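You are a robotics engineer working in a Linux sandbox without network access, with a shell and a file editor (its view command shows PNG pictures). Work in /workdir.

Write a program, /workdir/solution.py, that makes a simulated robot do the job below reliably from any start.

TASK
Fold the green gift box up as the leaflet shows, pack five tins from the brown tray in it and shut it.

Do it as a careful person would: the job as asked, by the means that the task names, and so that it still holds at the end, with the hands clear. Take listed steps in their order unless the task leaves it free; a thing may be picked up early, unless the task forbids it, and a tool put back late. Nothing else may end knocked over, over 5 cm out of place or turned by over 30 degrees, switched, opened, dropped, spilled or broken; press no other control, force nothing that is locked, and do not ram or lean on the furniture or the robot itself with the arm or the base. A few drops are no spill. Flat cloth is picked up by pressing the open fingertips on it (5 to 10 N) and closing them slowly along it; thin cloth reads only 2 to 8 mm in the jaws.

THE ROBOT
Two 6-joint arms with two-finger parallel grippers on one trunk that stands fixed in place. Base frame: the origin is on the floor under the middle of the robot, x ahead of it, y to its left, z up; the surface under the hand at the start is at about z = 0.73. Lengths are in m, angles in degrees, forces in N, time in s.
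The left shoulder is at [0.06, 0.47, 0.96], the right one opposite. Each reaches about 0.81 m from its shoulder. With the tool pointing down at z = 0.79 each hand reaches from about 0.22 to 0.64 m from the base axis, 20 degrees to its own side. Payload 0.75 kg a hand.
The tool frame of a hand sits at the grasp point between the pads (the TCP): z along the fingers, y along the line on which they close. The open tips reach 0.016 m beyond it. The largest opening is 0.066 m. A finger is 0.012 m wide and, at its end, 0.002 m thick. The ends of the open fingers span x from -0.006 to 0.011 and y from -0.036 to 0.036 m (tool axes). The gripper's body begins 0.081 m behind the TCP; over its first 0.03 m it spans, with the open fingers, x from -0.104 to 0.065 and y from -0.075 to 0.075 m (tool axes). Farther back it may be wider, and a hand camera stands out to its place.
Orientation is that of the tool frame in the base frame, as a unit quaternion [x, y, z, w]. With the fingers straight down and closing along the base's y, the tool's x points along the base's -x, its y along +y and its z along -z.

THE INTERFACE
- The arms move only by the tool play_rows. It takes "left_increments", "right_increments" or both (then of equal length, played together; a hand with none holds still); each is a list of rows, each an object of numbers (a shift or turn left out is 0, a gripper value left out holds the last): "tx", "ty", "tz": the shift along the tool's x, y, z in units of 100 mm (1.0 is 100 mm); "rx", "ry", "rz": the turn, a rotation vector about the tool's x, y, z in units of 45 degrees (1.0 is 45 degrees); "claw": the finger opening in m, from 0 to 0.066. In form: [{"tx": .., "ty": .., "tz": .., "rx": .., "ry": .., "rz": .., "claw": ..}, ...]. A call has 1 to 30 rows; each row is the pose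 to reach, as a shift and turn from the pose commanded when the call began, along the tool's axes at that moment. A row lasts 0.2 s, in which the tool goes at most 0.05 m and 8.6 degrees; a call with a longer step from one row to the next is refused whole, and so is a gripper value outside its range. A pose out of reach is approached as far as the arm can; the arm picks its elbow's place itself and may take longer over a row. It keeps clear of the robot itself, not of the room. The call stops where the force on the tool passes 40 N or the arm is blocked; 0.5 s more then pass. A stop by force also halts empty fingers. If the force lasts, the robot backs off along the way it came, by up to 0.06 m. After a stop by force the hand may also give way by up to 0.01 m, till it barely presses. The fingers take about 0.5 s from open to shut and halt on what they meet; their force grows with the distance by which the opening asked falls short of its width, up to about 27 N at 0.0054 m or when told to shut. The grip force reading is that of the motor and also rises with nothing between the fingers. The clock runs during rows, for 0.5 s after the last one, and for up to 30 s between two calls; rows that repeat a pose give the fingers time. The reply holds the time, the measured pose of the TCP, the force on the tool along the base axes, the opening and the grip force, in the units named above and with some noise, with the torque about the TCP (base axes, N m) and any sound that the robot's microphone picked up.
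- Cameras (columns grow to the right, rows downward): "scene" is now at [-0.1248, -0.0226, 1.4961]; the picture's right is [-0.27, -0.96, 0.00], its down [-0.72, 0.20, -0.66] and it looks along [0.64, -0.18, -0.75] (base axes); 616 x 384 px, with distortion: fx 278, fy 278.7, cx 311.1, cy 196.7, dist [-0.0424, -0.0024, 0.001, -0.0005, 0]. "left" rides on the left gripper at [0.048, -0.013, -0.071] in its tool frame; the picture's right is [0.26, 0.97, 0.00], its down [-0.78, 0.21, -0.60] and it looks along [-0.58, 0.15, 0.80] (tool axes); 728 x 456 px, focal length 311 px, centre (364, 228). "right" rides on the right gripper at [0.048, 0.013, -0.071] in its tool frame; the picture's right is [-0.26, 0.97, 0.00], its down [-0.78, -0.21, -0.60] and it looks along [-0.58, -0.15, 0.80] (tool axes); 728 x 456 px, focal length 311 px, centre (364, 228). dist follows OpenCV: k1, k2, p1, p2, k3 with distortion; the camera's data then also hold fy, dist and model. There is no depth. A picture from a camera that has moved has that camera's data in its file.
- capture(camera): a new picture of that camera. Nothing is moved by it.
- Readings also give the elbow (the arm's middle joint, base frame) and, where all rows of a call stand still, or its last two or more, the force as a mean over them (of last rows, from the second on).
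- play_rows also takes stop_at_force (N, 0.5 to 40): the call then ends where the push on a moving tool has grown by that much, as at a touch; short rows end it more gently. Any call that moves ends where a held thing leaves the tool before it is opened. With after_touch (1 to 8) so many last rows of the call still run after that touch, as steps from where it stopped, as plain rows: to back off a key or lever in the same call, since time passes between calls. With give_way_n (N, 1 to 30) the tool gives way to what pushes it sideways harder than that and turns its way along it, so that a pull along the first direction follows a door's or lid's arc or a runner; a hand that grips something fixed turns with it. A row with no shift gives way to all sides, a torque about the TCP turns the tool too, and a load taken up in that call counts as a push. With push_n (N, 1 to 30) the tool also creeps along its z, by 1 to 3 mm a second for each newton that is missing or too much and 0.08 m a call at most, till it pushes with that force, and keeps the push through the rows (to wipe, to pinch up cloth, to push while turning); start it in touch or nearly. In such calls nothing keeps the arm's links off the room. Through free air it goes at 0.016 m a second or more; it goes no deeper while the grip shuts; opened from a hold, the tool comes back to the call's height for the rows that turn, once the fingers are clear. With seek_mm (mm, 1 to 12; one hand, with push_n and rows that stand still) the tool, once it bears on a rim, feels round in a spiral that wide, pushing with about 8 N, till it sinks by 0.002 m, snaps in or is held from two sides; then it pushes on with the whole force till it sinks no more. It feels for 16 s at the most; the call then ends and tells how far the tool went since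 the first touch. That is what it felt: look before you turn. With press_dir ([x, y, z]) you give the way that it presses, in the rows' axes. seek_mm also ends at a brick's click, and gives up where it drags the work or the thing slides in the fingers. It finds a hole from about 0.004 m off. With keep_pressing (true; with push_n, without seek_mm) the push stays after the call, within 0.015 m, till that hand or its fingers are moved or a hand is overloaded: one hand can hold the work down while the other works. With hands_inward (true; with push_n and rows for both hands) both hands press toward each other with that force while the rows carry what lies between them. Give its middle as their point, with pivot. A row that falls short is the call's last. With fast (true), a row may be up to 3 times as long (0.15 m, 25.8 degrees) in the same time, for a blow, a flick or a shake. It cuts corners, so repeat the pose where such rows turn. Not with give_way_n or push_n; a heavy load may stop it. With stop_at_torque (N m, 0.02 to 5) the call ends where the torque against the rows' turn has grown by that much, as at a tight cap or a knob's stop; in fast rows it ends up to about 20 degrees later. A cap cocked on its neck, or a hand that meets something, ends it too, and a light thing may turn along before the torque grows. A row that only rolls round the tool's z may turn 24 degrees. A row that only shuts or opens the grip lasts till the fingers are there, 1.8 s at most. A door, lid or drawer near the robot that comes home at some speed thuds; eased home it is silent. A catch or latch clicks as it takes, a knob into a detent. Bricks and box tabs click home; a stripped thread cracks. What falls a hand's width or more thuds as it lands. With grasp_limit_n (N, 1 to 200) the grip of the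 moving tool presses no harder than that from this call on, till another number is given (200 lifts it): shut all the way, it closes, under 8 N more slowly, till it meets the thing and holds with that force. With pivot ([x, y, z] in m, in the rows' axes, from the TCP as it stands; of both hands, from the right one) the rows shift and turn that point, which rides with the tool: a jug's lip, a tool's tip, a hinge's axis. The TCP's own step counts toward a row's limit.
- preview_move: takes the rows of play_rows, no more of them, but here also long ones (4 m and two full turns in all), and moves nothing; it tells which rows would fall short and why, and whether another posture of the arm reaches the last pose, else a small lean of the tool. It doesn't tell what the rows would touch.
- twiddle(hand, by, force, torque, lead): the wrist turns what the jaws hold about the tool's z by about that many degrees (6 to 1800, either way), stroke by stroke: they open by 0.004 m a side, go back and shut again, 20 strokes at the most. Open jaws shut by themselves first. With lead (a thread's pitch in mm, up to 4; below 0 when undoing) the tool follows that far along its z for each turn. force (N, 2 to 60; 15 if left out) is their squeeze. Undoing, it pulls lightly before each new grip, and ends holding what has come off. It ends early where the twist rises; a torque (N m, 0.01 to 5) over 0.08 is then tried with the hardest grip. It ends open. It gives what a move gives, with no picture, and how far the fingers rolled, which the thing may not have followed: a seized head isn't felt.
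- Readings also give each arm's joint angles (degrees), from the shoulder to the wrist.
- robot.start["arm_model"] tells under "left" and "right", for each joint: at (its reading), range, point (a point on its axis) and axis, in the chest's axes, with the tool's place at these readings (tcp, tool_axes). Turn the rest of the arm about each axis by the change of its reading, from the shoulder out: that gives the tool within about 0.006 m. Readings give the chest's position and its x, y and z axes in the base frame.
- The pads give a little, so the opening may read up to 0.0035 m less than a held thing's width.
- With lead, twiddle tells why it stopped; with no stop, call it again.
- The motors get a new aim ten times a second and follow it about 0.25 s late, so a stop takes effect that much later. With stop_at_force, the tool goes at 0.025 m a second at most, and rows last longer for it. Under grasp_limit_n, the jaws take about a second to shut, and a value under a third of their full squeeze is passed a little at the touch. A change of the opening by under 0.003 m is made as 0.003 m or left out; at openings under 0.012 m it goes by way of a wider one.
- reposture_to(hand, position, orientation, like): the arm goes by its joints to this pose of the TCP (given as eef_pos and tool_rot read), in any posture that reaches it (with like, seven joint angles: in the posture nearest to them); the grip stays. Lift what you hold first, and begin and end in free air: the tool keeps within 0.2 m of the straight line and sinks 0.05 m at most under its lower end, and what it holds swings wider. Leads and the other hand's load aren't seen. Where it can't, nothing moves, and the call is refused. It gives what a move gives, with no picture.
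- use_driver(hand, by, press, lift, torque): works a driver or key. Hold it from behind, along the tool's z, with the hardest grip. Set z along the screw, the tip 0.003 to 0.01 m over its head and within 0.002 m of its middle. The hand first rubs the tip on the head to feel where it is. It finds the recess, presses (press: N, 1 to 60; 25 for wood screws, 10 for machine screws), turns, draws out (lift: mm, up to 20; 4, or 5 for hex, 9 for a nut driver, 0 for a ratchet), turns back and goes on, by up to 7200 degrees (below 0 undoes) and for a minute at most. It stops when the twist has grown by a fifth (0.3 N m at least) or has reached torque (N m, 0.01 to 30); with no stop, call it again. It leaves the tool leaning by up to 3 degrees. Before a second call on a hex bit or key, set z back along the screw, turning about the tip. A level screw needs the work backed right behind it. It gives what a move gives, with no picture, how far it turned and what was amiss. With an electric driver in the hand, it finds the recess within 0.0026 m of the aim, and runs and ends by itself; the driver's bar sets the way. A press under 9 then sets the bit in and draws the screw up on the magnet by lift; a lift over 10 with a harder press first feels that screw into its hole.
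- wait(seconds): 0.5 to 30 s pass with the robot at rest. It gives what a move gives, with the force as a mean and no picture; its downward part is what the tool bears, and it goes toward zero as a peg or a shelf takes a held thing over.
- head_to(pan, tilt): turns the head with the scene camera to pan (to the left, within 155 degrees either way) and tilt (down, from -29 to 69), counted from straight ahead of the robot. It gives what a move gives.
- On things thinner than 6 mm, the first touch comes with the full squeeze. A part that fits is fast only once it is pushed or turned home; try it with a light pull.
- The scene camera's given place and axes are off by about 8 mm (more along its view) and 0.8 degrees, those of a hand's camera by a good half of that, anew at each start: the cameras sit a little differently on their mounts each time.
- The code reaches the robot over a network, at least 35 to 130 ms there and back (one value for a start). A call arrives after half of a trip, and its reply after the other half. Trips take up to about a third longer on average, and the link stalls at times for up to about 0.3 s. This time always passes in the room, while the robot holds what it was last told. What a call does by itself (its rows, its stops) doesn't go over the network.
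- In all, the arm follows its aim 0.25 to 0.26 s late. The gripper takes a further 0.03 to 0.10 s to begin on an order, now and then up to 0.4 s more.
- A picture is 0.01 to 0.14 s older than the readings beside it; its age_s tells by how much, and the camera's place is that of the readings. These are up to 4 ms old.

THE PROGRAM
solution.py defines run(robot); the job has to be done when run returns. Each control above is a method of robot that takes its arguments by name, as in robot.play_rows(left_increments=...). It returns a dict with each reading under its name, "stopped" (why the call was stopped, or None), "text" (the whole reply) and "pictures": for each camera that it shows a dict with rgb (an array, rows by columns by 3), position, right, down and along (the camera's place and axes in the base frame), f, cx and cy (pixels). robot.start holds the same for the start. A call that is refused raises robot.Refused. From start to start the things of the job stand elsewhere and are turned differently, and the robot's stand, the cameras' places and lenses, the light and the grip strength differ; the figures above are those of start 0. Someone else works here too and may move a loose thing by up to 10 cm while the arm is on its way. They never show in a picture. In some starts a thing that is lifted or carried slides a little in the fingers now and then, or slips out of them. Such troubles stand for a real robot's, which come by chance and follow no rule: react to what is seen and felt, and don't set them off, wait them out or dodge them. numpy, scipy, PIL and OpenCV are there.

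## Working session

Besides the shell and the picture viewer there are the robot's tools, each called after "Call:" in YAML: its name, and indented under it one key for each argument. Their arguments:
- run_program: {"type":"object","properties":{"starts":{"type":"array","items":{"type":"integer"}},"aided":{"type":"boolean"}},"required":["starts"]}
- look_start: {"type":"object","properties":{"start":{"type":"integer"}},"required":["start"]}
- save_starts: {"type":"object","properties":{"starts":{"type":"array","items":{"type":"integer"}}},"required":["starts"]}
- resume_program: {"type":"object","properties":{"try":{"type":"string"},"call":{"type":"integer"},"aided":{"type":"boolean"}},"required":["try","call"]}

Start 0 reads:
time: 0.0
left_eef_pos: [0.3321, 0.1194, 1.05]
left_tool_rot: [0.002, 1.0, 0.006, -0.005]
left_contact_force: [-0.4, 0.8, -0.2]
left_torque: [0.01, -0.01, 0.0]
left_width: 0.0659
left_finger_force: 0.1
left_joint angles: [52.2, 17.7, 0.0, 68.1, 0.0, 95.1, 51.9]
left_elbow: [0.1512, 0.353, 1.228]
right_eef_pos: [0.3194, -0.15, 1.0196]
right_tool_rot: [-0.002, 1.0, -0.005, -0.003]
right_contact_force: [0.4, -0.5, -0.5]
right_torque: [-0.06, 0.01, 0.02]
right_width: 0.0659
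right_finger_force: 0.1
right_joint angles: [51.0, 11.0, 0.0, 83.6, 0.0, 86.2, 50.8]
right_elbow: [0.1329, -0.3803, 1.2429]
chest position: [0.0001, -0.0001, 0.9602]
chest axes: [[1.0, 0.0, 0.0], [0.0, 1.0, 0.0], [0.0, 0.0, 1.0]]
head pan, tilt: [-15.4, 48.6]
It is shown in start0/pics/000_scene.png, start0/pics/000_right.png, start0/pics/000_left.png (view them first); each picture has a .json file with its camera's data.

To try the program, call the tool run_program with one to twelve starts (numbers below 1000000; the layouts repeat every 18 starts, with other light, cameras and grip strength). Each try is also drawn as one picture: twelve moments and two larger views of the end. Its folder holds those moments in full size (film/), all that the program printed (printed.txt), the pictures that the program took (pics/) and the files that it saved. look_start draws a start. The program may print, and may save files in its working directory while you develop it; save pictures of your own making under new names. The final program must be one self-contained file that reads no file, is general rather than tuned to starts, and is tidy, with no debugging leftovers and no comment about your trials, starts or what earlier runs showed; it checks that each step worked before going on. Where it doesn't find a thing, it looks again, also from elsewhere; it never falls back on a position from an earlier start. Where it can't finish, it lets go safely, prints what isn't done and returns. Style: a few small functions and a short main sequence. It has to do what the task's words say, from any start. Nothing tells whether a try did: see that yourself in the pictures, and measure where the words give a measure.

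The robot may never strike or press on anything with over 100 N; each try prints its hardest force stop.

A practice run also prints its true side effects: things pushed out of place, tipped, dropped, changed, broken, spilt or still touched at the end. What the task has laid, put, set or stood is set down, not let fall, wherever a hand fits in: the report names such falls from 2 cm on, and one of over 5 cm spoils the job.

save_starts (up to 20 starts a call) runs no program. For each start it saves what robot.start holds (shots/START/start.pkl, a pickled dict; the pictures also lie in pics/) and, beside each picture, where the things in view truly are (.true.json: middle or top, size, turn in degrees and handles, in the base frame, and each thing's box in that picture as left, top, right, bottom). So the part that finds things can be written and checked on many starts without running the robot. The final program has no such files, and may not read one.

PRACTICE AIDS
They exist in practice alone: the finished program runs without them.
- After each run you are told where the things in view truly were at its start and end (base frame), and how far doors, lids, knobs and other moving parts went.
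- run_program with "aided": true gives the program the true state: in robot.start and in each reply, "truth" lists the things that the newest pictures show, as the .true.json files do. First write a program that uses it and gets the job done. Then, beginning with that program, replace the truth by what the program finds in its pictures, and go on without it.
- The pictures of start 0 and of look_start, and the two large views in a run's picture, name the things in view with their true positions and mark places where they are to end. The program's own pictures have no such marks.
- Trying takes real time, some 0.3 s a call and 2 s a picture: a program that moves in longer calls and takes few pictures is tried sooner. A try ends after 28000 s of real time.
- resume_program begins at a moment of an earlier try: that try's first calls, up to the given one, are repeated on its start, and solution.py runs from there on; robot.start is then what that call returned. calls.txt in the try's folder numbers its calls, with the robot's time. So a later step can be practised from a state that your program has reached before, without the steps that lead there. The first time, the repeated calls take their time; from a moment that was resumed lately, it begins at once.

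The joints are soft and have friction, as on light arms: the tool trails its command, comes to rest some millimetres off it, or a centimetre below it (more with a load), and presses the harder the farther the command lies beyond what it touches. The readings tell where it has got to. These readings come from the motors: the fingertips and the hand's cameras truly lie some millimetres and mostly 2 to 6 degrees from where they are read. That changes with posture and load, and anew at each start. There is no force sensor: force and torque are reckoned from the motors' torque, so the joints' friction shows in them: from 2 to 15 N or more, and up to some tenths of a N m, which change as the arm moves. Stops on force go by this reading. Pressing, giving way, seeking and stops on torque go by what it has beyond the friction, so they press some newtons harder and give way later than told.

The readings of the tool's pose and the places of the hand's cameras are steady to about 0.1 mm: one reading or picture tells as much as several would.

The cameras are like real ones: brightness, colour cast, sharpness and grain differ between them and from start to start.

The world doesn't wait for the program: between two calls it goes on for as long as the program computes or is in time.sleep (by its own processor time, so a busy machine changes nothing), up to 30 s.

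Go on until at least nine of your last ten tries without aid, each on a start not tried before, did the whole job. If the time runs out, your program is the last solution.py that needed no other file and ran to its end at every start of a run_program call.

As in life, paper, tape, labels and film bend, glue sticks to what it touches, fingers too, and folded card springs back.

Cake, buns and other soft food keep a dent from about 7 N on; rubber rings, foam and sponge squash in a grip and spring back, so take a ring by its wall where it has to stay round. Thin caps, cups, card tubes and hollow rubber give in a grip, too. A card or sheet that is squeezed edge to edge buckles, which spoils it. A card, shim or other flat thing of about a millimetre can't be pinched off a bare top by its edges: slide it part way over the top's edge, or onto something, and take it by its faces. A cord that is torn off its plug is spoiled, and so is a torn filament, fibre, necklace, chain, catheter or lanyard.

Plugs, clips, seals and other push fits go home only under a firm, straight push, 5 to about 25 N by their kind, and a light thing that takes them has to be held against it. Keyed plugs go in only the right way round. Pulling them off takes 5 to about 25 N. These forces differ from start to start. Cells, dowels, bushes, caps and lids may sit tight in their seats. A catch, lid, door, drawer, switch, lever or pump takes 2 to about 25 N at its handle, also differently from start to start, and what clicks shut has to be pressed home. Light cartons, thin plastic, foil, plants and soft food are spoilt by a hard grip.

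```bash
cd /workdir && ls -laR . | head -50 && cat start0/pics/*.json && nproc && free -g && python3 -V
```

```text
.:
total 16
drwxr-xr-x  4 agent agent 4096 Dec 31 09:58 .
drwxr-xr-x 22 root  root  4096 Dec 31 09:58 ..
drwxr-xr-x  2 agent agent 4096 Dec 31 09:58 pics
drwxr-xr-x  3 agent agent 4096 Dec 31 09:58 start0

./pics:
total 8
drwxr-xr-x 2 agent agent 4096 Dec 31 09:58 .
drwxr-xr-x 4 agent agent 4096 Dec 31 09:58 ..

./start0:
total 12
drwxr-xr-x 3 agent agent 4096 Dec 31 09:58 .
drwxr-xr-x 4 agent agent 4096 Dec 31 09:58 ..
drwxr-xr-x 2 agent agent 4096 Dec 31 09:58 pics

./start0/pics:
total 1340
drwxr-xr-x 2 agent agent   4096 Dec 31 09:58 .
drwxr-xr-x 3 agent agent   4096 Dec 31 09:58 ..
-rw-r--r-- 1 agent agent    196 Jan  1  1970 000_left.json
-rw-r--r-- 1 agent agent 535543 Jan  1  1970 000_left.png
-rw-r--r-- 1 agent agent    198 Jan  1  1970 000_right.json
-rw-r--r-- 1 agent agent 481678 Jan  1  1970 000_right.png
-rw-r--r-- 1 agent agent    280 Jan  1  1970 000_scene.json
-rw-r--r-- 1 agent agent 328971 Jan  1  1970 000_scene.png
{"position": [0.2846, 0.1053, 1.1215], "right": [-0.2513, 0.9678, 0.0133], "down": [0.7824, 0.195, 0.5915], "along": [0.5699, 0.159, -0.8062], "f": 310.8, "cx": 364.0, "cy": 228.0, "age_s": 0.029}{"position": [0.2728, -0.1363, 1.0905], "right": [0.2546, 0.967, -0.0138], "down": [0.7805, -0.197, 0.5934], "along": [0.571, -0.1619, -0.8048], "f": 310.8, "cx": 364.0, "cy": 228.0, "age_s": 0.055}{"position": [-0.1248, -0.0226, 1.4961], "right": [-0.2652, -0.9642, 0.0], "down": [-0.7237, 0.1991, -0.6608], "along": [0.6372, -0.1753, -0.7505], "f": 278.0, "cx": 311.1, "cy": 196.7, "fy": 278.7, "dist": [-0.0424, -0.0024, 0.001, -0.0005, 0], "model": "radial", "age_s": 0.054}2
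               total        used        free      shared  buff/cache   available
Mem:               3           0           3           0           0           3
Swap:              0           0           0
Python 3.13.15
```

View /workdir/start0/pics/000_scene.png

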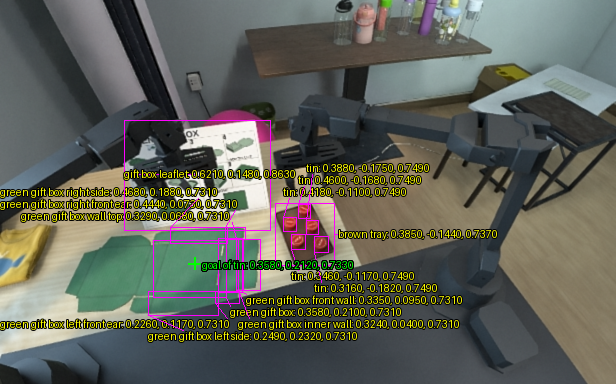

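View /workdir/start0/pics/000_right.png

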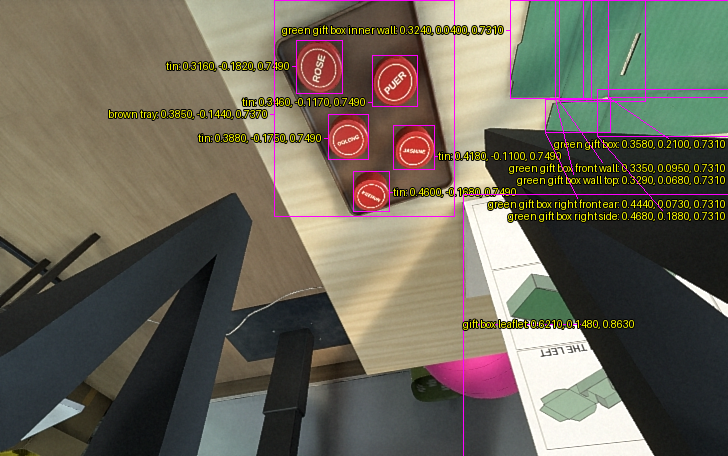

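View /workdir/start0/pics/000_left.png

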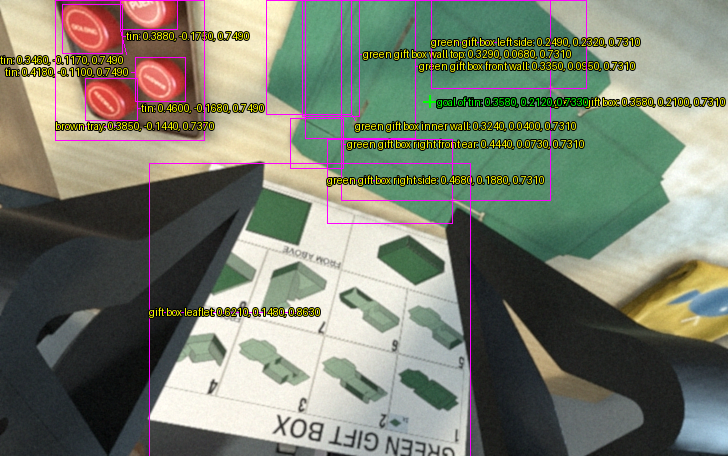

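Call:
save_starts:
  starts: [0,1,2,3,4,5,6,7,8,9,10,11,12,13,14,15,16,17]

```text
shots/0: start.pkl, pics/000_scene.true.json, pics/000_right.true.json, pics/000_left.true.json
shots/1: start.pkl, pics/000_scene.true.json, pics/000_right.true.json, pics/000_left.true.json
shots/2: start.pkl, pics/000_scene.true.json, pics/000_right.true.json, pics/000_left.true.json
shots/3: start.pkl, pics/000_scene.true.json, pics/000_right.true.json, pics/000_left.true.json
shots/4: start.pkl, pics/000_scene.true.json, pics/000_right.true.json, pics/000_left.true.json
shots/5: start.pkl, pics/000_scene.true.json, pics/000_right.true.json, pics/000_left.true.json
shots/6: start.pkl, pics/000_scene.true.json, pics/000_right.true.json, pics/000_left.true.json
shots/7: start.pkl, pics/000_scene.true.json, pics/000_right.true.json, pics/000_left.true.json
shots/8: start.pkl, pics/000_scene.true.json, pics/000_right.true.json, pics/000_left.true.json
shots/9: start.pkl, pics/000_scene.true.json, pics/000_right.true.json, pics/000_left.true.json
shots/10: start.pkl, pics/000_scene.true.json, pics/000_right.true.json, pics/000_left.true.json
shots/11: start.pkl, pics/000_scene.true.json, pics/000_right.true.json, pics/000_left.true.json
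shots/12: start.pkl, pics/000_scene.true.json, pics/000_right.true.json, pics/000_left.true.json
shots/13: start.pkl, pics/000_scene.true.json, pics/000_right.true.json, pics/000_left.true.json
shots/14: start.pkl, pics/000_scene.true.json, pics/000_right.true.json, pics/000_left.true.json
shots/15: start.pkl, pics/000_scene.true.json, pics/000_right.true.json, pics/000_left.true.json
shots/16: start.pkl, pics/000_scene.true.json, pics/000_right.true.json, pics/000_left.true.json
shots/17: start.pkl, pics/000_scene.true.json, pics/000_right.true.json, pics/000_left.true.json
```

```bash
cd /workdir && ls -R shots/0 && cat shots/0/pics/000_scene.true.json && python3 -c "
import pickle
d=pickle.load(open('shots/0/start.pkl','rb'))
for k,v in d.items():
    if k=='pictures':
        for c,p in v.items(): print(c,{a:(b.shape if hasattr(b,'shape') and b.ndim>1 else b) for a,b in p.items()})
    else: print(k,v)
"; pip list 2>/dev/null
```

```text
shots/0:
pics
start.pkl

shots/0/pics:
000_left.json
000_left.png
000_left.true.json
000_right.json
000_right.png
000_right.true.json
000_scene.json
000_scene.png
000_scene.true.json
{"time_s": 0.0, "things": [{"name": "green gift box", "centre": [0.358, 0.21, 0.731], "size": [0.173, 0.183, 0.003], "yaw": -11.0, "tilt": 0, "foot_top_z": [0.73, 0.733], "box": [153, 240, 226, 297]}, {"name": "tin", "centre": [0.418, -0.11, 0.749], "size": [0.042, 0.042, 0.025], "yaw": 71.0, "tilt": 0, "foot_top_z": [0.736, 0.761], "box": [283, 217, 296, 231]}, {"name": "green gift box inside", "top": [0.358, 0.212, 0.733], "size": [0.146, 0.146], "yaw": -11.0}, {"name": "tin", "centre": [0.46, -0.168, 0.749], "size": [0.042, 0.042, 0.025], "yaw": 46.0, "tilt": 0, "foot_top_z": [0.736, 0.761], "box": [298, 204, 310, 218]}, {"name": "tin", "centre": [0.346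, -0.117, 0.749], "size": [0.042, 0.042, 0.025], "yaw": 121.0, "tilt": 0, "foot_top_z": [0.736, 0.761], "box": [291, 234, 305, 249]}, {"name": "tin", "centre": [0.388, -0.175, 0.749], "size": [0.042, 0.042, 0.025], "yaw": 96.0, "tilt": 0, "foot_top_z": [0.736, 0.761], "box": [306, 220, 318, 234]}, {"name": "tin", "centre": [0.316, -0.182, 0.749], "size": [0.042, 0.042, 0.025], "yaw": 146.0, "tilt": 0, "foot_top_z": [0.736, 0.761], "box": [314, 236, 328, 252]}, {"name": "brown tray", "centre": [0.385, -0.144, 0.737], "size": [0.135, 0.21, 0.014], "yaw": 96.0, "tilt": 0, "foot_top_z": [0.73, 0.744], "box": [275, 203, 334, 265]}, {"name": "green gift box front wall", "centre": [0.335, 0.095, 0.731], "moves": "turns", "axis": [-0.98, 0.2, 0.0], "pivot": [0.34, 0.12, 0.731], "now": -0.0, "shut_open": [90.0, 0.0], "box": [218, 238, 242, 292]}, {"name": "green gift box wall top", "centre": [0.329, 0.068, 0.731], "moves": "turns", "axis": [-0.98, 0.2, 0.0], "pivot": [0.33, 0.071, 0.731], "now": -0.0, "shut_open": [90.0, 0.0], "box": [236, 239, 243, 290]}, {"name": "green gift box inner wall", "centre": [0.324, 0.04, 0.731], "handles": [[0.321, 0.024, 0.731]], "moves": "turns", "axis": [-0.98, 0.2, 0.0], "pivot": [0.329, 0.064, 0.731], "now": 0.0, "shut_open": [90.0, 0.0], "box": [238, 239, 260, 290]}, {"name": "green gift box left front ear", "centre": [0.226, 0.117, 0.731], "handles": [[0.231, 0.093, 0.731]], "moves": "turns", "axis": [-0.98, 0.2, 0.0], "pivot": [0.231, 0.146, 0.731], "now": -0.0, "shut_open": [90.0, 0.0], "box": [215, 291, 239, 303]}, {"name": "green gift box right front ear", "centre": [0.444, 0.073, 0.731], "handles": [[0.436, 0.051, 0.731]], "moves": "turns", "axis": [-0.98, 0.2, 0.0], "pivot": [0.451, 0.101, 0.731], "now": -0.0, "shut_open": [90.0, 0.0], "box":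 [225, 227, 245, 239]}, {"name": "green gift box left side", "centre": [0.249, 0.232, 0.731], "moves": "turns", "axis": [0.2, 0.98, 0.0], "pivot": [0.273, 0.227, 0.731], "now": 0.0, "shut_open": [90.0, 0.0], "box": [148, 291, 218, 315]}, {"name": "green gift box right side", "centre": [0.468, 0.188, 0.731], "moves": "turns", "axis": [-0.2, -0.98, 0.0], "pivot": [0.443, 0.193, 0.731], "now": 0.0, "shut_open": [90.0, 0.0], "box": [170, 227, 227, 243]}, {"name": "gift box leaflet", "centre": [0.621, 0.148, 0.863], "size": [0.42, 0.193, 0.265], "yaw": -93.0, "tilt": 0, "foot_top_z": [0.73, 0.995], "box": [124, 120, 270, 230]}]}stopped None
text time: 0.0
left_eef_pos: [0.3321, 0.1194, 1.05]
left_tool_rot: [0.002, 1.0, 0.006, -0.005]
left_contact_force: [-0.4, 0.8, -0.2]
left_torque: [0.01, -0.01, 0.0]
left_width: 0.0659
left_finger_force: 0.1
left_joint angles: [52.2, 17.7, 0.0, 68.1, 0.0, 95.1, 51.9]
left_elbow: [0.1512, 0.353, 1.228]
right_eef_pos: [0.3194, -0.15, 1.0196]
right_tool_rot: [-0.002, 1.0, -0.005, -0.003]
right_contact_force: [0.4, -0.5, -0.5]
right_torque: [-0.06, 0.01, 0.02]
right_width: 0.0659
right_finger_force: 0.1
right_joint angles: [51.0, 11.0, 0.0, 83.6, 0.0, 86.2, 50.8]
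right_elbow: [0.1329, -0.3803, 1.2429]
chest position: [0.0001, -0.0001, 0.9602]
chest axes: [[1.0, 0.0, 0.0], [0.0, 1.0, 0.0], [0.0, 0.0, 1.0]]
head pan, tilt: [-15.4, 48.6]
time 0.0
left_eef_pos [0.3321, 0.1194, 1.05]
left_tool_rot [0.002, 1.0, 0.006, -0.005]
left_contact_force [-0.4, 0.8, -0.2]
left_torque [0.01, -0.01, 0.0]
left_width 0.0659
left_finger_force 0.1
left_joint angles [52.2, 17.7, 0.0, 68.1, 0.0, 95.1, 51.9]
left_elbow [0.1512, 0.353, 1.228]
right_eef_pos [0.3194, -0.15, 1.0196]
right_tool_rot [-0.002, 1.0, -0.005, -0.003]
right_contact_force [0.4, -0.5, -0.5]
right_torque [-0.06, 0.01, 0.02]
right_width 0.0659
right_finger_force 0.1
right_joint angles [51.0, 11.0, 0.0, 83.6, 0.0, 86.2, 50.8]
right_elbow [0.1329, -0.3803, 1.2429]
chest position [0.0001, -0.0001, 0.9602]
chest axes [[1.0, 0.0, 0.0], [0.0, 1.0, 0.0], [0.0, 0.0, 1.0]]
head pan, tilt [-15.4, 48.6]
scene {'position': array([-0.1248, -0.0226,  1.4961]), 'right': array([-0.2652, -0.9642,  0.    ]), 'down': array([-0.7237,  0.1991, -0.6608]), 'along': array([ 0.6372, -0.1753, -0.7505]), 'f': 278.0, 'cx': 311.1, 'cy': 196.7, 'fy': 278.7, 'dist': array([-0.0424, -0.0024,  0.001 , -0.0005,  0.    ]), 'model': 'radial', 'age_s': 0.054, 'rgb': (384, 616, 3)}
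right {'position': array([ 0.2728, -0.1363,  1.0905]), 'right': array([ 0.2546,  0.967 , -0.0138]), 'down': array([ 0.7805, -0.197 ,  0.5934]), 'along': array([ 0.571 , -0.1619, -0.8048]), 'f': 310.8, 'cx': 364.0, 'cy': 228.0, 'age_s': 0.055, 'rgb': (456, 728, 3)}
left {'position': array([0.2846, 0.1053, 1.1215]), 'right': array([-0.2513,  0.9678,  0.0133]), 'down': array([0.7824, 0.195 , 0.5915]), 'along': array([ 0.5699,  0.159 , -0.8062]), 'f': 310.8, 'cx': 364.0, 'cy': 228.0, 'age_s': 0.029, 'rgb': (456, 728, 3)}
arm_model {'left': {'at': [52.18, 17.67, 0.0, 68.14, 0.04, 95.14, 51.95], 'range': [[-175.0, 175.0], [-104.0, 70.0], [0.0, 0.0], [2.0, 178.0], [-175.0, 175.0], [-105.0, 126.0], [-175.0, 175.0]], 'point': [[0.06, 0.47, -0.0481], [0.06, 0.47, 0.0], [0.06, 0.47, 0.0], [0.1506, 0.3532, 0.2678], [0.273, 0.1957, 0.2824], [0.3341, 0.1169, 0.2897], [0.333, 0.1182, 0.1849]], 'axis': [[0.0, 0.0, -1.0], [0.7899, 0.6132, 0.0], [0.0, 0.0, 0.0], [0.7899, 0.6132, 0.0], [-0.6116, 0.7878, -0.073], [0.7899, 0.6132, -0.0006], [0.0107, -0.0127, 0.9999]], 'slides': [False, False, False, False, False, False, False], 'tcp': [0.3321, 0.1194, 0.0899], 'tool_axes': [[-0.9999, 0.0032, 0.0099], [0.0033, 0.9999, 0.0127], [-0.0099, 0.0127, -0.9999]]}, 'right': {'at': [50.98, 10.99, 0.0, 83.57, -0.02, 86.25, 50.78], 'range': [[-175.0, 175.0], [-104.0, 70.0], [0.0, 0.0], [2.0, 178.0], [-175.0, 175.0], [-105.0, 126.0], [-175.0, 175.0]], 'point': [[0.06, -0.47, -0.048], [0.06, -0.47, 0.0], [0.06, -0.47, 0.0], [0.1328, -0.3802, 0.2832], [0.2583, -0.2253, 0.2673], [0.3211, -0.1478, 0.2593], [0.3202, -0.149, 0.1546]], 'axis': [[0.0, 0.0, 1.0], [-0.7769, 0.6296, 0.0], [0.0, 0.0, 0.0], [-0.7769, 0.6296, 0.0], [0.6276, 0.7745, -0.0794], [-0.7769, 0.6296, -0.0004], [-0.0085, -0.0111, -0.9999]], 'slides':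 [False, False, False, False, False, False, False], 'tcp': [0.3195, -0.15, 0.0596], 'tool_axes': [[-1.0, -0.0026, 0.0077], [-0.0027, 0.9999, -0.0111], [-0.0077, -0.0111, -0.9999]]}}
```

```bash
cd /workdir && mkdir -p tmp && cat > tmp/mont.py <<'E'
import pickle, json, numpy as np
from PIL import Image
for part in range(3):
    ims=[]
    for s in range(part*6,part*6+6):
        d=pickle.load(open(f'shots/{s}/start.pkl','rb'))
        ims.append(d['pictures']['scene']['rgb'])
    m=np.vstack([np.hstack(ims[i:i+2]) for i in (0,2,4)])
    Image.fromarray(m).save(f'tmp/m{part}.png')
for s in range(18):
    d=pickle.load(open(f'shots/{s}/start.pkl','rb'))
    T={}
    tins=[]
    for c in ('scene','left','right'):
        for t in json.load(open(f'shots/{s}/pics/000_{c}.true.json'))['things']:
            if t['name']=='tin':
                if t['centre'] not in [x['centre'] for x in tins]: tins.append(t)
            else: T[t['name']]=t
    print(s,'L',d['left_eef_pos'],'R',d['right_eef_pos'],d['chest position'],d['head pan, tilt'])
    for n in ('green gift box','green gift box inside','brown tray','gift box leaflet'):
        t=T.get(n)
        if t: print('   ',n,t.get('centre',t.get('top')),t['size'],t['yaw'])
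    print('    tins',len(tins),tins[0]['size'], [n for n in T if 'gift box' not in n], len(T))
E
python3 tmp/mont.py
```

```text
0 L [0.3321, 0.1194, 1.05] R [0.3194, -0.15, 1.0196] [0.0001, -0.0001, 0.9602] [-15.4, 48.6]
    green gift box [0.358, 0.21, 0.731] [0.173, 0.183, 0.003] -11.0
    green gift box inside [0.358, 0.212, 0.733] [0.146, 0.146] -11.0
    brown tray [0.385, -0.144, 0.737] [0.135, 0.21, 0.014] 96.0
    gift box leaflet [0.621, 0.148, 0.863] [0.42, 0.193, 0.265] -93.0
    tins 5 [0.042, 0.042, 0.025] ['brown tray'] 11
1 L [0.3225, 0.1436, 1.0148] R [0.2742, -0.0887, 1.0448] [-0.0001, -0.0001, 0.96] [20.7, 44.8]
    green gift box [0.382, 0.29, 0.731] [0.173, 0.183, 0.003] -17.0
    green gift box inside [0.383, 0.292, 0.733] [0.146, 0.146] -17.0
    brown tray [0.43, -0.138, 0.737] [0.135, 0.21, 0.014] -122.0
    tins 5 [0.042, 0.042, 0.025] ['brown tray'] 11
2 L [0.3278, 0.1318, 1.026] R [0.4608, -0.3198, 0.9919] [0.0002, -0.0, 0.96] [5.0, 53.0]
    green gift box [0.305, 0.266, 0.731] [0.173, 0.183, 0.003] 18.0
    green gift box inside [0.304, 0.267, 0.733] [0.146, 0.146] 18.0
    brown tray [0.317, -0.154, 0.737] [0.135, 0.21, 0.014] 63.0
    tins 5 [0.042, 0.042, 0.025] ['brown tray'] 11
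3 L [0.3474, 0.0555, 0.9598] R [0.332, -0.3329, 0.988] [-0.0002, -0.0001, 0.96] [-2.0, 63.0]
    green gift box [0.41, 0.059, 0.731] [0.173, 0.183, 0.003] -3.0
    green gift box inside [0.41, 0.061, 0.733] [0.146, 0.146] -3.0
    brown tray [0.433, -0.276, 0.737] [0.135, 0.21, 0.014] 127.0
    tins 5 [0.042, 0.042, 0.025] ['brown tray'] 11
4 L [0.3245, 0.1407, 1.0532] R [0.2714, -0.0994, 1.0577] [0.0002, -0.0, 0.9599] [5.4, 51.3]
    green gift box [0.402, 0.28, 0.731] [0.173, 0.183, 0.003] 21.0
    green gift box inside [0.401, 0.282, 0.733] [0.146, 0.146] 21.0
    brown tray [0.39, -0.15, 0.737] [0.135, 0.21, 0.014] 170.0
    tins 5 [0.042, 0.042, 0.025] ['brown tray'] 11
5 L [0.3753, 0.2381, 1.065] R [0.337, -0.1026, 1.0176] [0.0001, -0.0, 0.9599] [21.2, 65.8]
    green gift box [0.356, 0.345, 0.731] [0.173, 0.183, 0.003] 27.0
    green gift box inside [0.355, 0.346, 0.733] [0.146, 0.146] 27.0
    brown tray [0.409, -0.063, 0.737] [0.135, 0.21, 0.014] -30.0
    tins 5 [0.042, 0.042, 0.025] ['brown tray'] 11
6 L [0.3495, 0.0435, 0.9865] R [0.392, -0.3096, 0.9662] [0.0001, 0.0001, 0.96] [-19.1, 51.6]
    green gift box [0.412, 0.057, 0.731] [0.173, 0.183, 0.003] 32.0
    green gift box inside [0.412, 0.059, 0.733] [0.146, 0.146] 32.0
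    brown tray [0.322, -0.229, 0.737] [0.135, 0.21, 0.014] 93.0
    tins 5 [0.042, 0.042, 0.025] ['brown tray'] 11
7 L [0.3706, 0.1909, 1.0281] R [0.3412, -0.0878, 0.9692] [-0.0001, -0.0001, 0.9598] [16.1, 63.0]
    green gift box [0.421, 0.257, 0.731] [0.173, 0.183, 0.003] -15.0
    green gift box inside [0.422, 0.258, 0.733] [0.146, 0.146] -15.0
    brown tray [0.437, -0.056, 0.737] [0.135, 0.21, 0.014] 97.0
    tins 5 [0.042, 0.042, 0.025] ['brown tray'] 11
8 L [0.2877, 0.0026, 0.9347] R [0.2684, -0.3609, 1.0544] [-0.0001, -0.0, 0.96] [-21.8, 55.6]
    green gift box [0.388, 0.129, 0.731] [0.173, 0.183, 0.003] 12.0
    green gift box inside [0.388, 0.131, 0.733] [0.146, 0.146] 12.0
    brown tray [0.308, -0.293, 0.737] [0.135, 0.21, 0.014] -17.0
    tins 5 [0.042, 0.042, 0.025] ['brown tray'] 11
9 L [0.3524, 0.2248, 1.0469] R [0.3411, -0.0879, 1.0221] [0.0002, -0.0001, 0.9601] [18.1, 56.9]
    green gift box [0.327, 0.263, 0.731] [0.173, 0.183, 0.003] 4.0
    green gift box inside [0.327, 0.265, 0.733] [0.146, 0.146] 4.0
    brown tray [0.374, -0.103, 0.737] [0.135, 0.21, 0.014] -22.0
    tins 5 [0.042, 0.042, 0.025] ['brown tray'] 11
10 L [0.3402, 0.0938, 1.039] R [0.3474, -0.2313, 1.0099] [-0.0, 0.0001, 0.9598] [-9.7, 62.0]
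    green gift box [0.364, 0.171, 0.731] [0.173, 0.183, 0.003] 5.0
    green gift box inside [0.364, 0.173, 0.733] [0.146, 0.146] 5.0
    brown tray [0.426, -0.218, 0.737] [0.135, 0.21, 0.014] -116.0
    tins 5 [0.042, 0.042, 0.025] ['brown tray'] 11
11 L [0.317, 0.1555, 1.0211] R [0.279, -0.0737, 1.0462] [0.0, 0.0, 0.9601] [1.2, 61.5]
    green gift box [0.406, 0.291, 0.731] [0.173, 0.183, 0.003] 0.0
    green gift box inside [0.406, 0.293, 0.733] [0.146, 0.146] 0.0
    brown tray [0.488, -0.126, 0.737] [0.135, 0.21, 0.014] -104.0
    tins 5 [0.042, 0.042, 0.025] ['brown tray'] 11
12 L [0.3351, 0.1086, 1.0142] R [0.374, -0.1833, 1.0043] [-0.0001, -0.0001, 0.96] [1.0, 60.9]
    green gift box [0.374, 0.223, 0.731] [0.173, 0.183, 0.003] -5.0
    green gift box inside [0.374, 0.224, 0.733] [0.146, 0.146] -5.0
    brown tray [0.379, -0.133, 0.737] [0.135, 0.21, 0.014] 50.0
    tins 5 [0.042, 0.042, 0.025] ['brown tray'] 11
13 L [0.3476, 0.0561, 1.029] R [0.4102, -0.3908, 1.0543] [-0.0001, 0.0001, 0.9602] [-9.2, 41.3]
    green gift box [0.448, 0.116, 0.731] [0.173, 0.183, 0.003] -19.0
    green gift box inside [0.449, 0.117, 0.733] [0.146, 0.146] -19.0
    brown tray [0.533, -0.287, 0.737] [0.135, 0.21, 0.014] -39.0
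    tins 5 [0.042, 0.042, 0.025] ['brown tray'] 11
14 L [0.3511, 0.0189, 0.9741] R [0.4286, -0.3967, 0.9971] [0.0001, 0.0002, 0.9598] [-5.8, 62.5]
    green gift box [0.34, 0.113, 0.731] [0.173, 0.183, 0.003] 22.0
    green gift box inside [0.339, 0.114, 0.733] [0.146, 0.146] 22.0
    brown tray [0.385, -0.236, 0.737] [0.135, 0.21, 0.014] -9.0
    tins 5 [0.042, 0.042, 0.025] ['brown tray'] 11
15 L [0.3455, 0.0682, 1.0285] R [0.3517, -0.2252, 0.9939] [-0.0, 0.0002, 0.9599] [-14.3, 61.0]
    green gift box [0.392, 0.157, 0.731] [0.173, 0.183, 0.003] -4.0
    green gift box inside [0.392, 0.159, 0.733] [0.146, 0.146] -4.0
    brown tray [0.388, -0.216, 0.737] [0.135, 0.21, 0.014] 58.0
    tins 5 [0.042, 0.042, 0.025] ['brown tray'] 11
16 L [0.3519, 0.0086, 1.0125] R [0.3698, -0.2903, 0.9913] [0.0001, -0.0001, 0.9602] [15.8, 56.0]
    green gift box [0.363, 0.128, 0.731] [0.173, 0.183, 0.003] 2.0
    green gift box inside [0.363, 0.129, 0.733] [0.146, 0.146] 2.0
    brown tray [0.383, -0.203, 0.737] [0.135, 0.21, 0.014] -34.0
    gift box leaflet [0.619, 0.173, 0.863] [0.42, 0.193, 0.265] -94.0
    tins 5 [0.042, 0.042, 0.025] ['brown tray'] 11
17 L [0.3231, 0.1425, 1.0022] R [0.3297, -0.1257, 1.0449] [-0.0001, -0.0001, 0.9601] [23.8, 50.1]
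    green gift box [0.473, 0.271, 0.731] [0.173, 0.183, 0.003] 22.0
    green gift box inside [0.473, 0.273, 0.733] [0.146, 0.146] 22.0
    brown tray [0.381, -0.17, 0.737] [0.135, 0.21, 0.014] -96.0
    tins 5 [0.042, 0.042, 0.025] ['brown tray'] 11
```

View /workdir/tmp/m0.png

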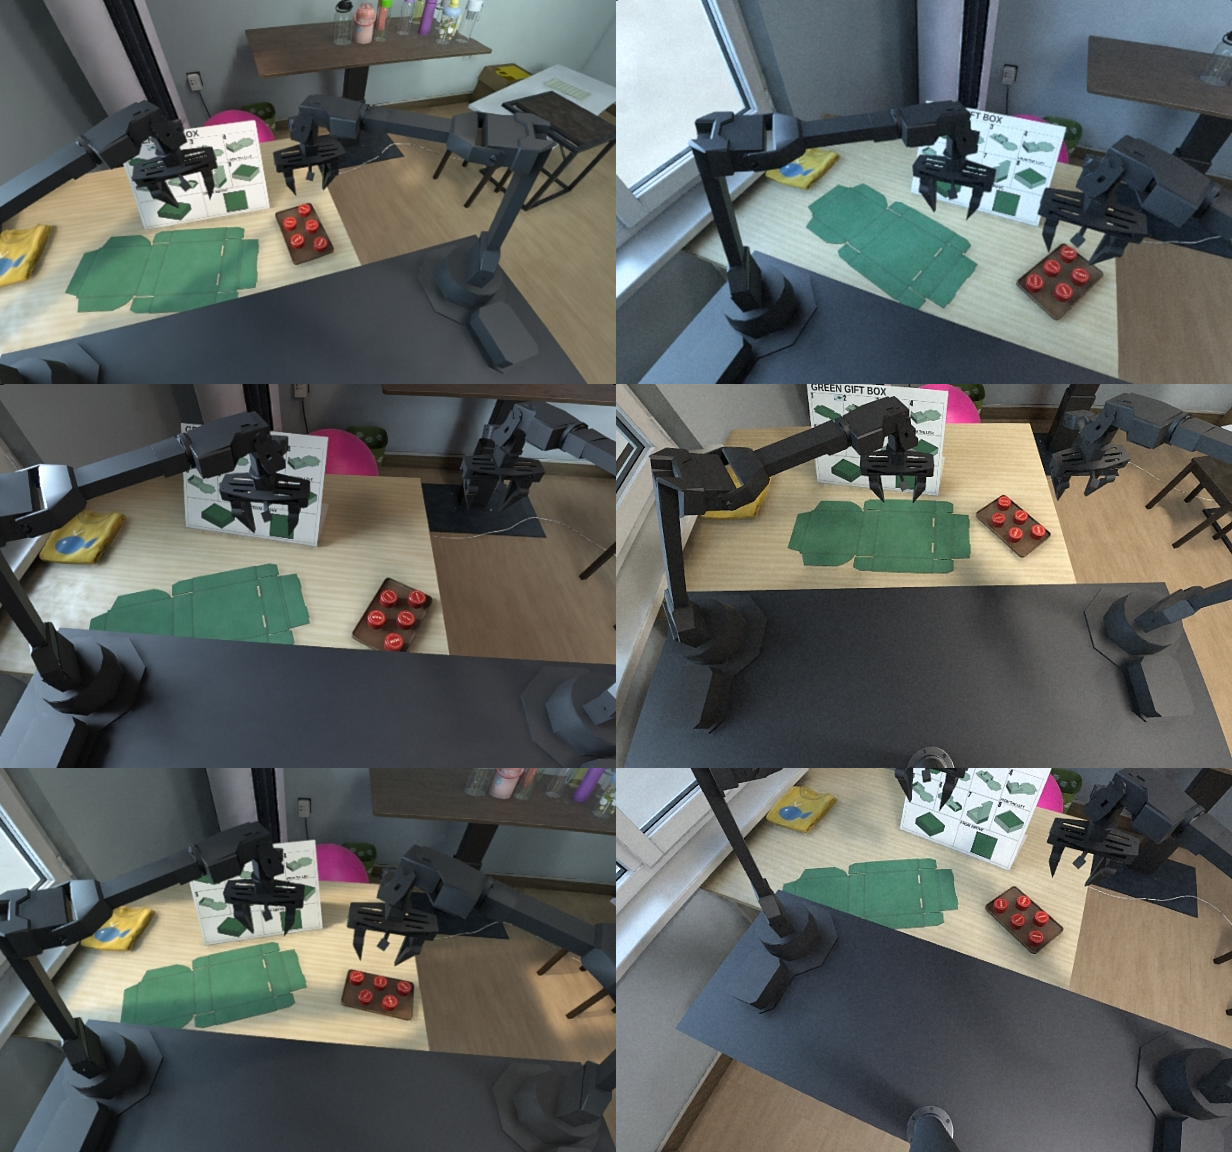

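View /workdir/tmp/m1.png

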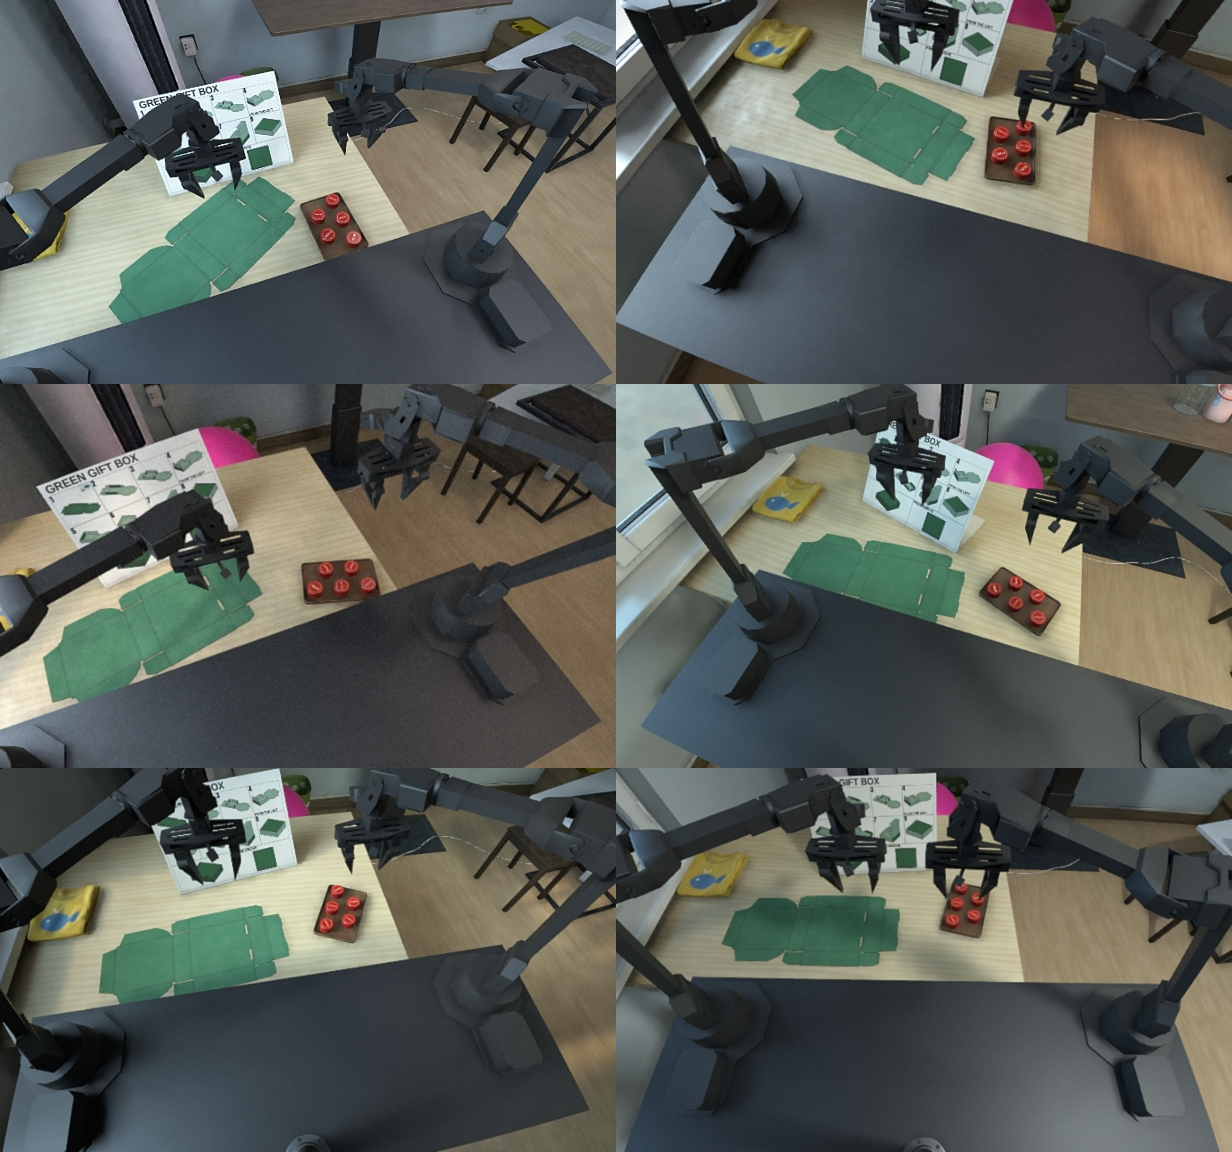

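View /workdir/tmp/m2.png

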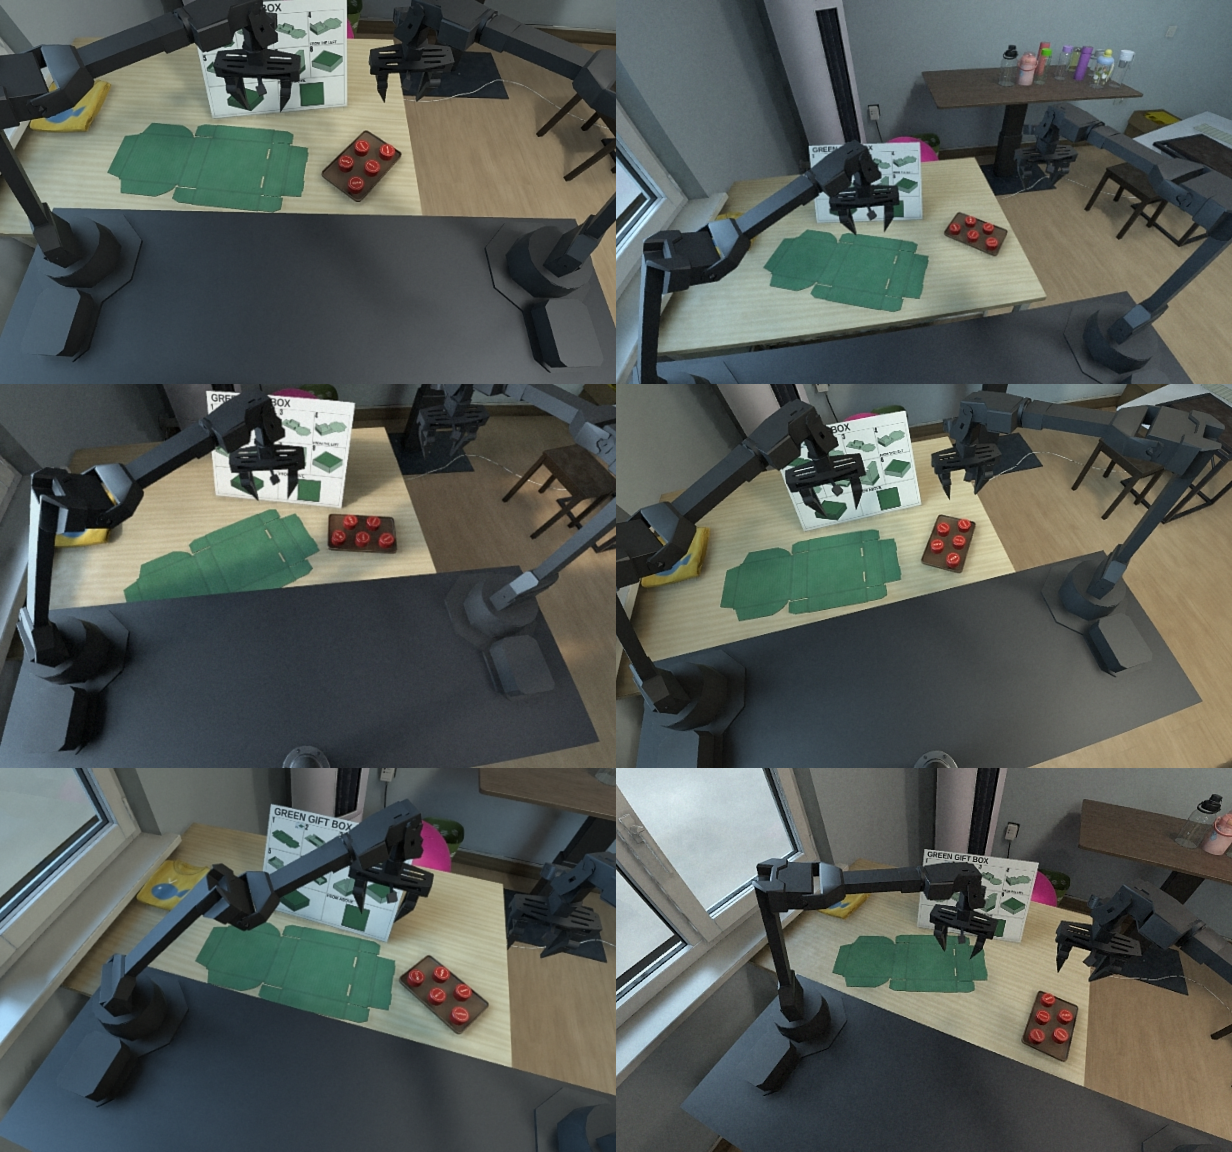

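```bash
cd /workdir && mkdir -p dev && cat > dev/lib0.py <<'E'
import numpy as np, pickle, time
from scipy.spatial.transform import Rotation as Rot
DOWN = Rot.from_quat([0,1,0,0])
def rz(a): return Rot.from_euler('z',a,degrees=True)
def ry(a): return Rot.from_euler('y',a,degrees=True)
def rx(a): return Rot.from_euler('x',a,degrees=True)
class Bot:
    def __init__(s, robot):
        s.r=robot; s.last=robot.start
        s.p={h:np.array(robot.start[h+'_eef_pos']) for h in ('left','right')}
        s.R={h:Rot.from_quat(robot.start[h+'_tool_rot']) for h in ('left','right')}
        s.log=[]
    def move(s, speed=1.0, **g):
        kw={k:g.pop(k) for k in list(g) if k not in ('left','right')}
        n=1
        for h,t in g.items():
            n=max(n,int(np.ceil(np.linalg.norm(np.array(t[0])-s.p[h])/0.045/speed)),int(np.ceil(np.degrees((s.R[h].inv()*t[1]).magnitude())/8/speed)))
        n=min(n,30)
        a={}
        for h,t in g.items():
            d=s.R[h].inv().apply(np.array(t[0])-s.p[h])*10; w=(s.R[h].inv()*t[1]).as_rotvec(degrees=True)/45
            rows=[]
            for i in range(1,n+1):
                f=i/n
                row=dict(zip(('tx','ty','tz','rx','ry','rz'),map(float,np.r_[d*f,w*f])))
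                if len(t)>2: row['claw']=t[2]
                rows.append(row)
            a[h+'_increments']=rows
            s.p[h]=np.array(t[0],float); s.R[h]=t[1]
        s.last=s.r.play_rows(**a,**kw)
        for h in g:
            print(h,'cmd',s.p[h].round(4),'err mm',((s.last[h+'_eef_pos']-s.p[h])*1000).round(1),'rot',(Rot.from_quat(s.last[h+'_tool_rot'])*s.R[h].inv()).as_rotvec(degrees=True).round(1),'F',s.last[h+'_contact_force'],s.last['stopped'])
        return s.last
    def cap(s,c):
        r=s.r.capture(camera=c); s.log.append((c,dict(r),{k:v for k,v in s.last.items() if k!='pictures'})); return r
E
cat > dev/e1.py <<'E'
def run(robot):
    b=Bot(robot)
    print(robot.start.get('truth'))
    r=b.move(right=([0.3,-0.3,1.05],DOWN))
    print(r['text']); print(list(r.keys())); print(list(r['pictures']))
    for p,R in [([0.45,0.15,1.0],ry(-45)*DOWN),([0.52,0.27,0.99],ry(-45)*DOWN),([0.52,0.16,0.99],ry(-45)*DOWN),([0.52,0.05,0.99],ry(-45)*DOWN),([0.47,0.05,0.9],ry(-45)*DOWN),([0.47,0.16,0.9],ry(-45)*DOWN),([0.47,0.27,0.9],ry(-45)*DOWN),
                ([0.40,0.28,1.05],DOWN),([0.42,0.42,0.9],DOWN),([0.40,0.28,0.9],DOWN),([0.38,0.12,0.9],DOWN),([0.38,0.10,0.8],DOWN),([0.48,0.10,0.8],DOWN),([0.5,0.30,0.8],DOWN)]:
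        b.move(left=(p,R)); r=b.cap('left')
    print(r['text'], list(r.keys()))
    b.move(left=([0.3,0.55,1.1],DOWN))
    robot.head_to(pan=20,tilt=50)
    r=b.cap('scene'); print(r.get('truth'))
    pickle.dump(b.log,open('log.pkl','wb'))
E
cat dev/lib0.py dev/e1.py > solution.py
```

```text
(no output)
```

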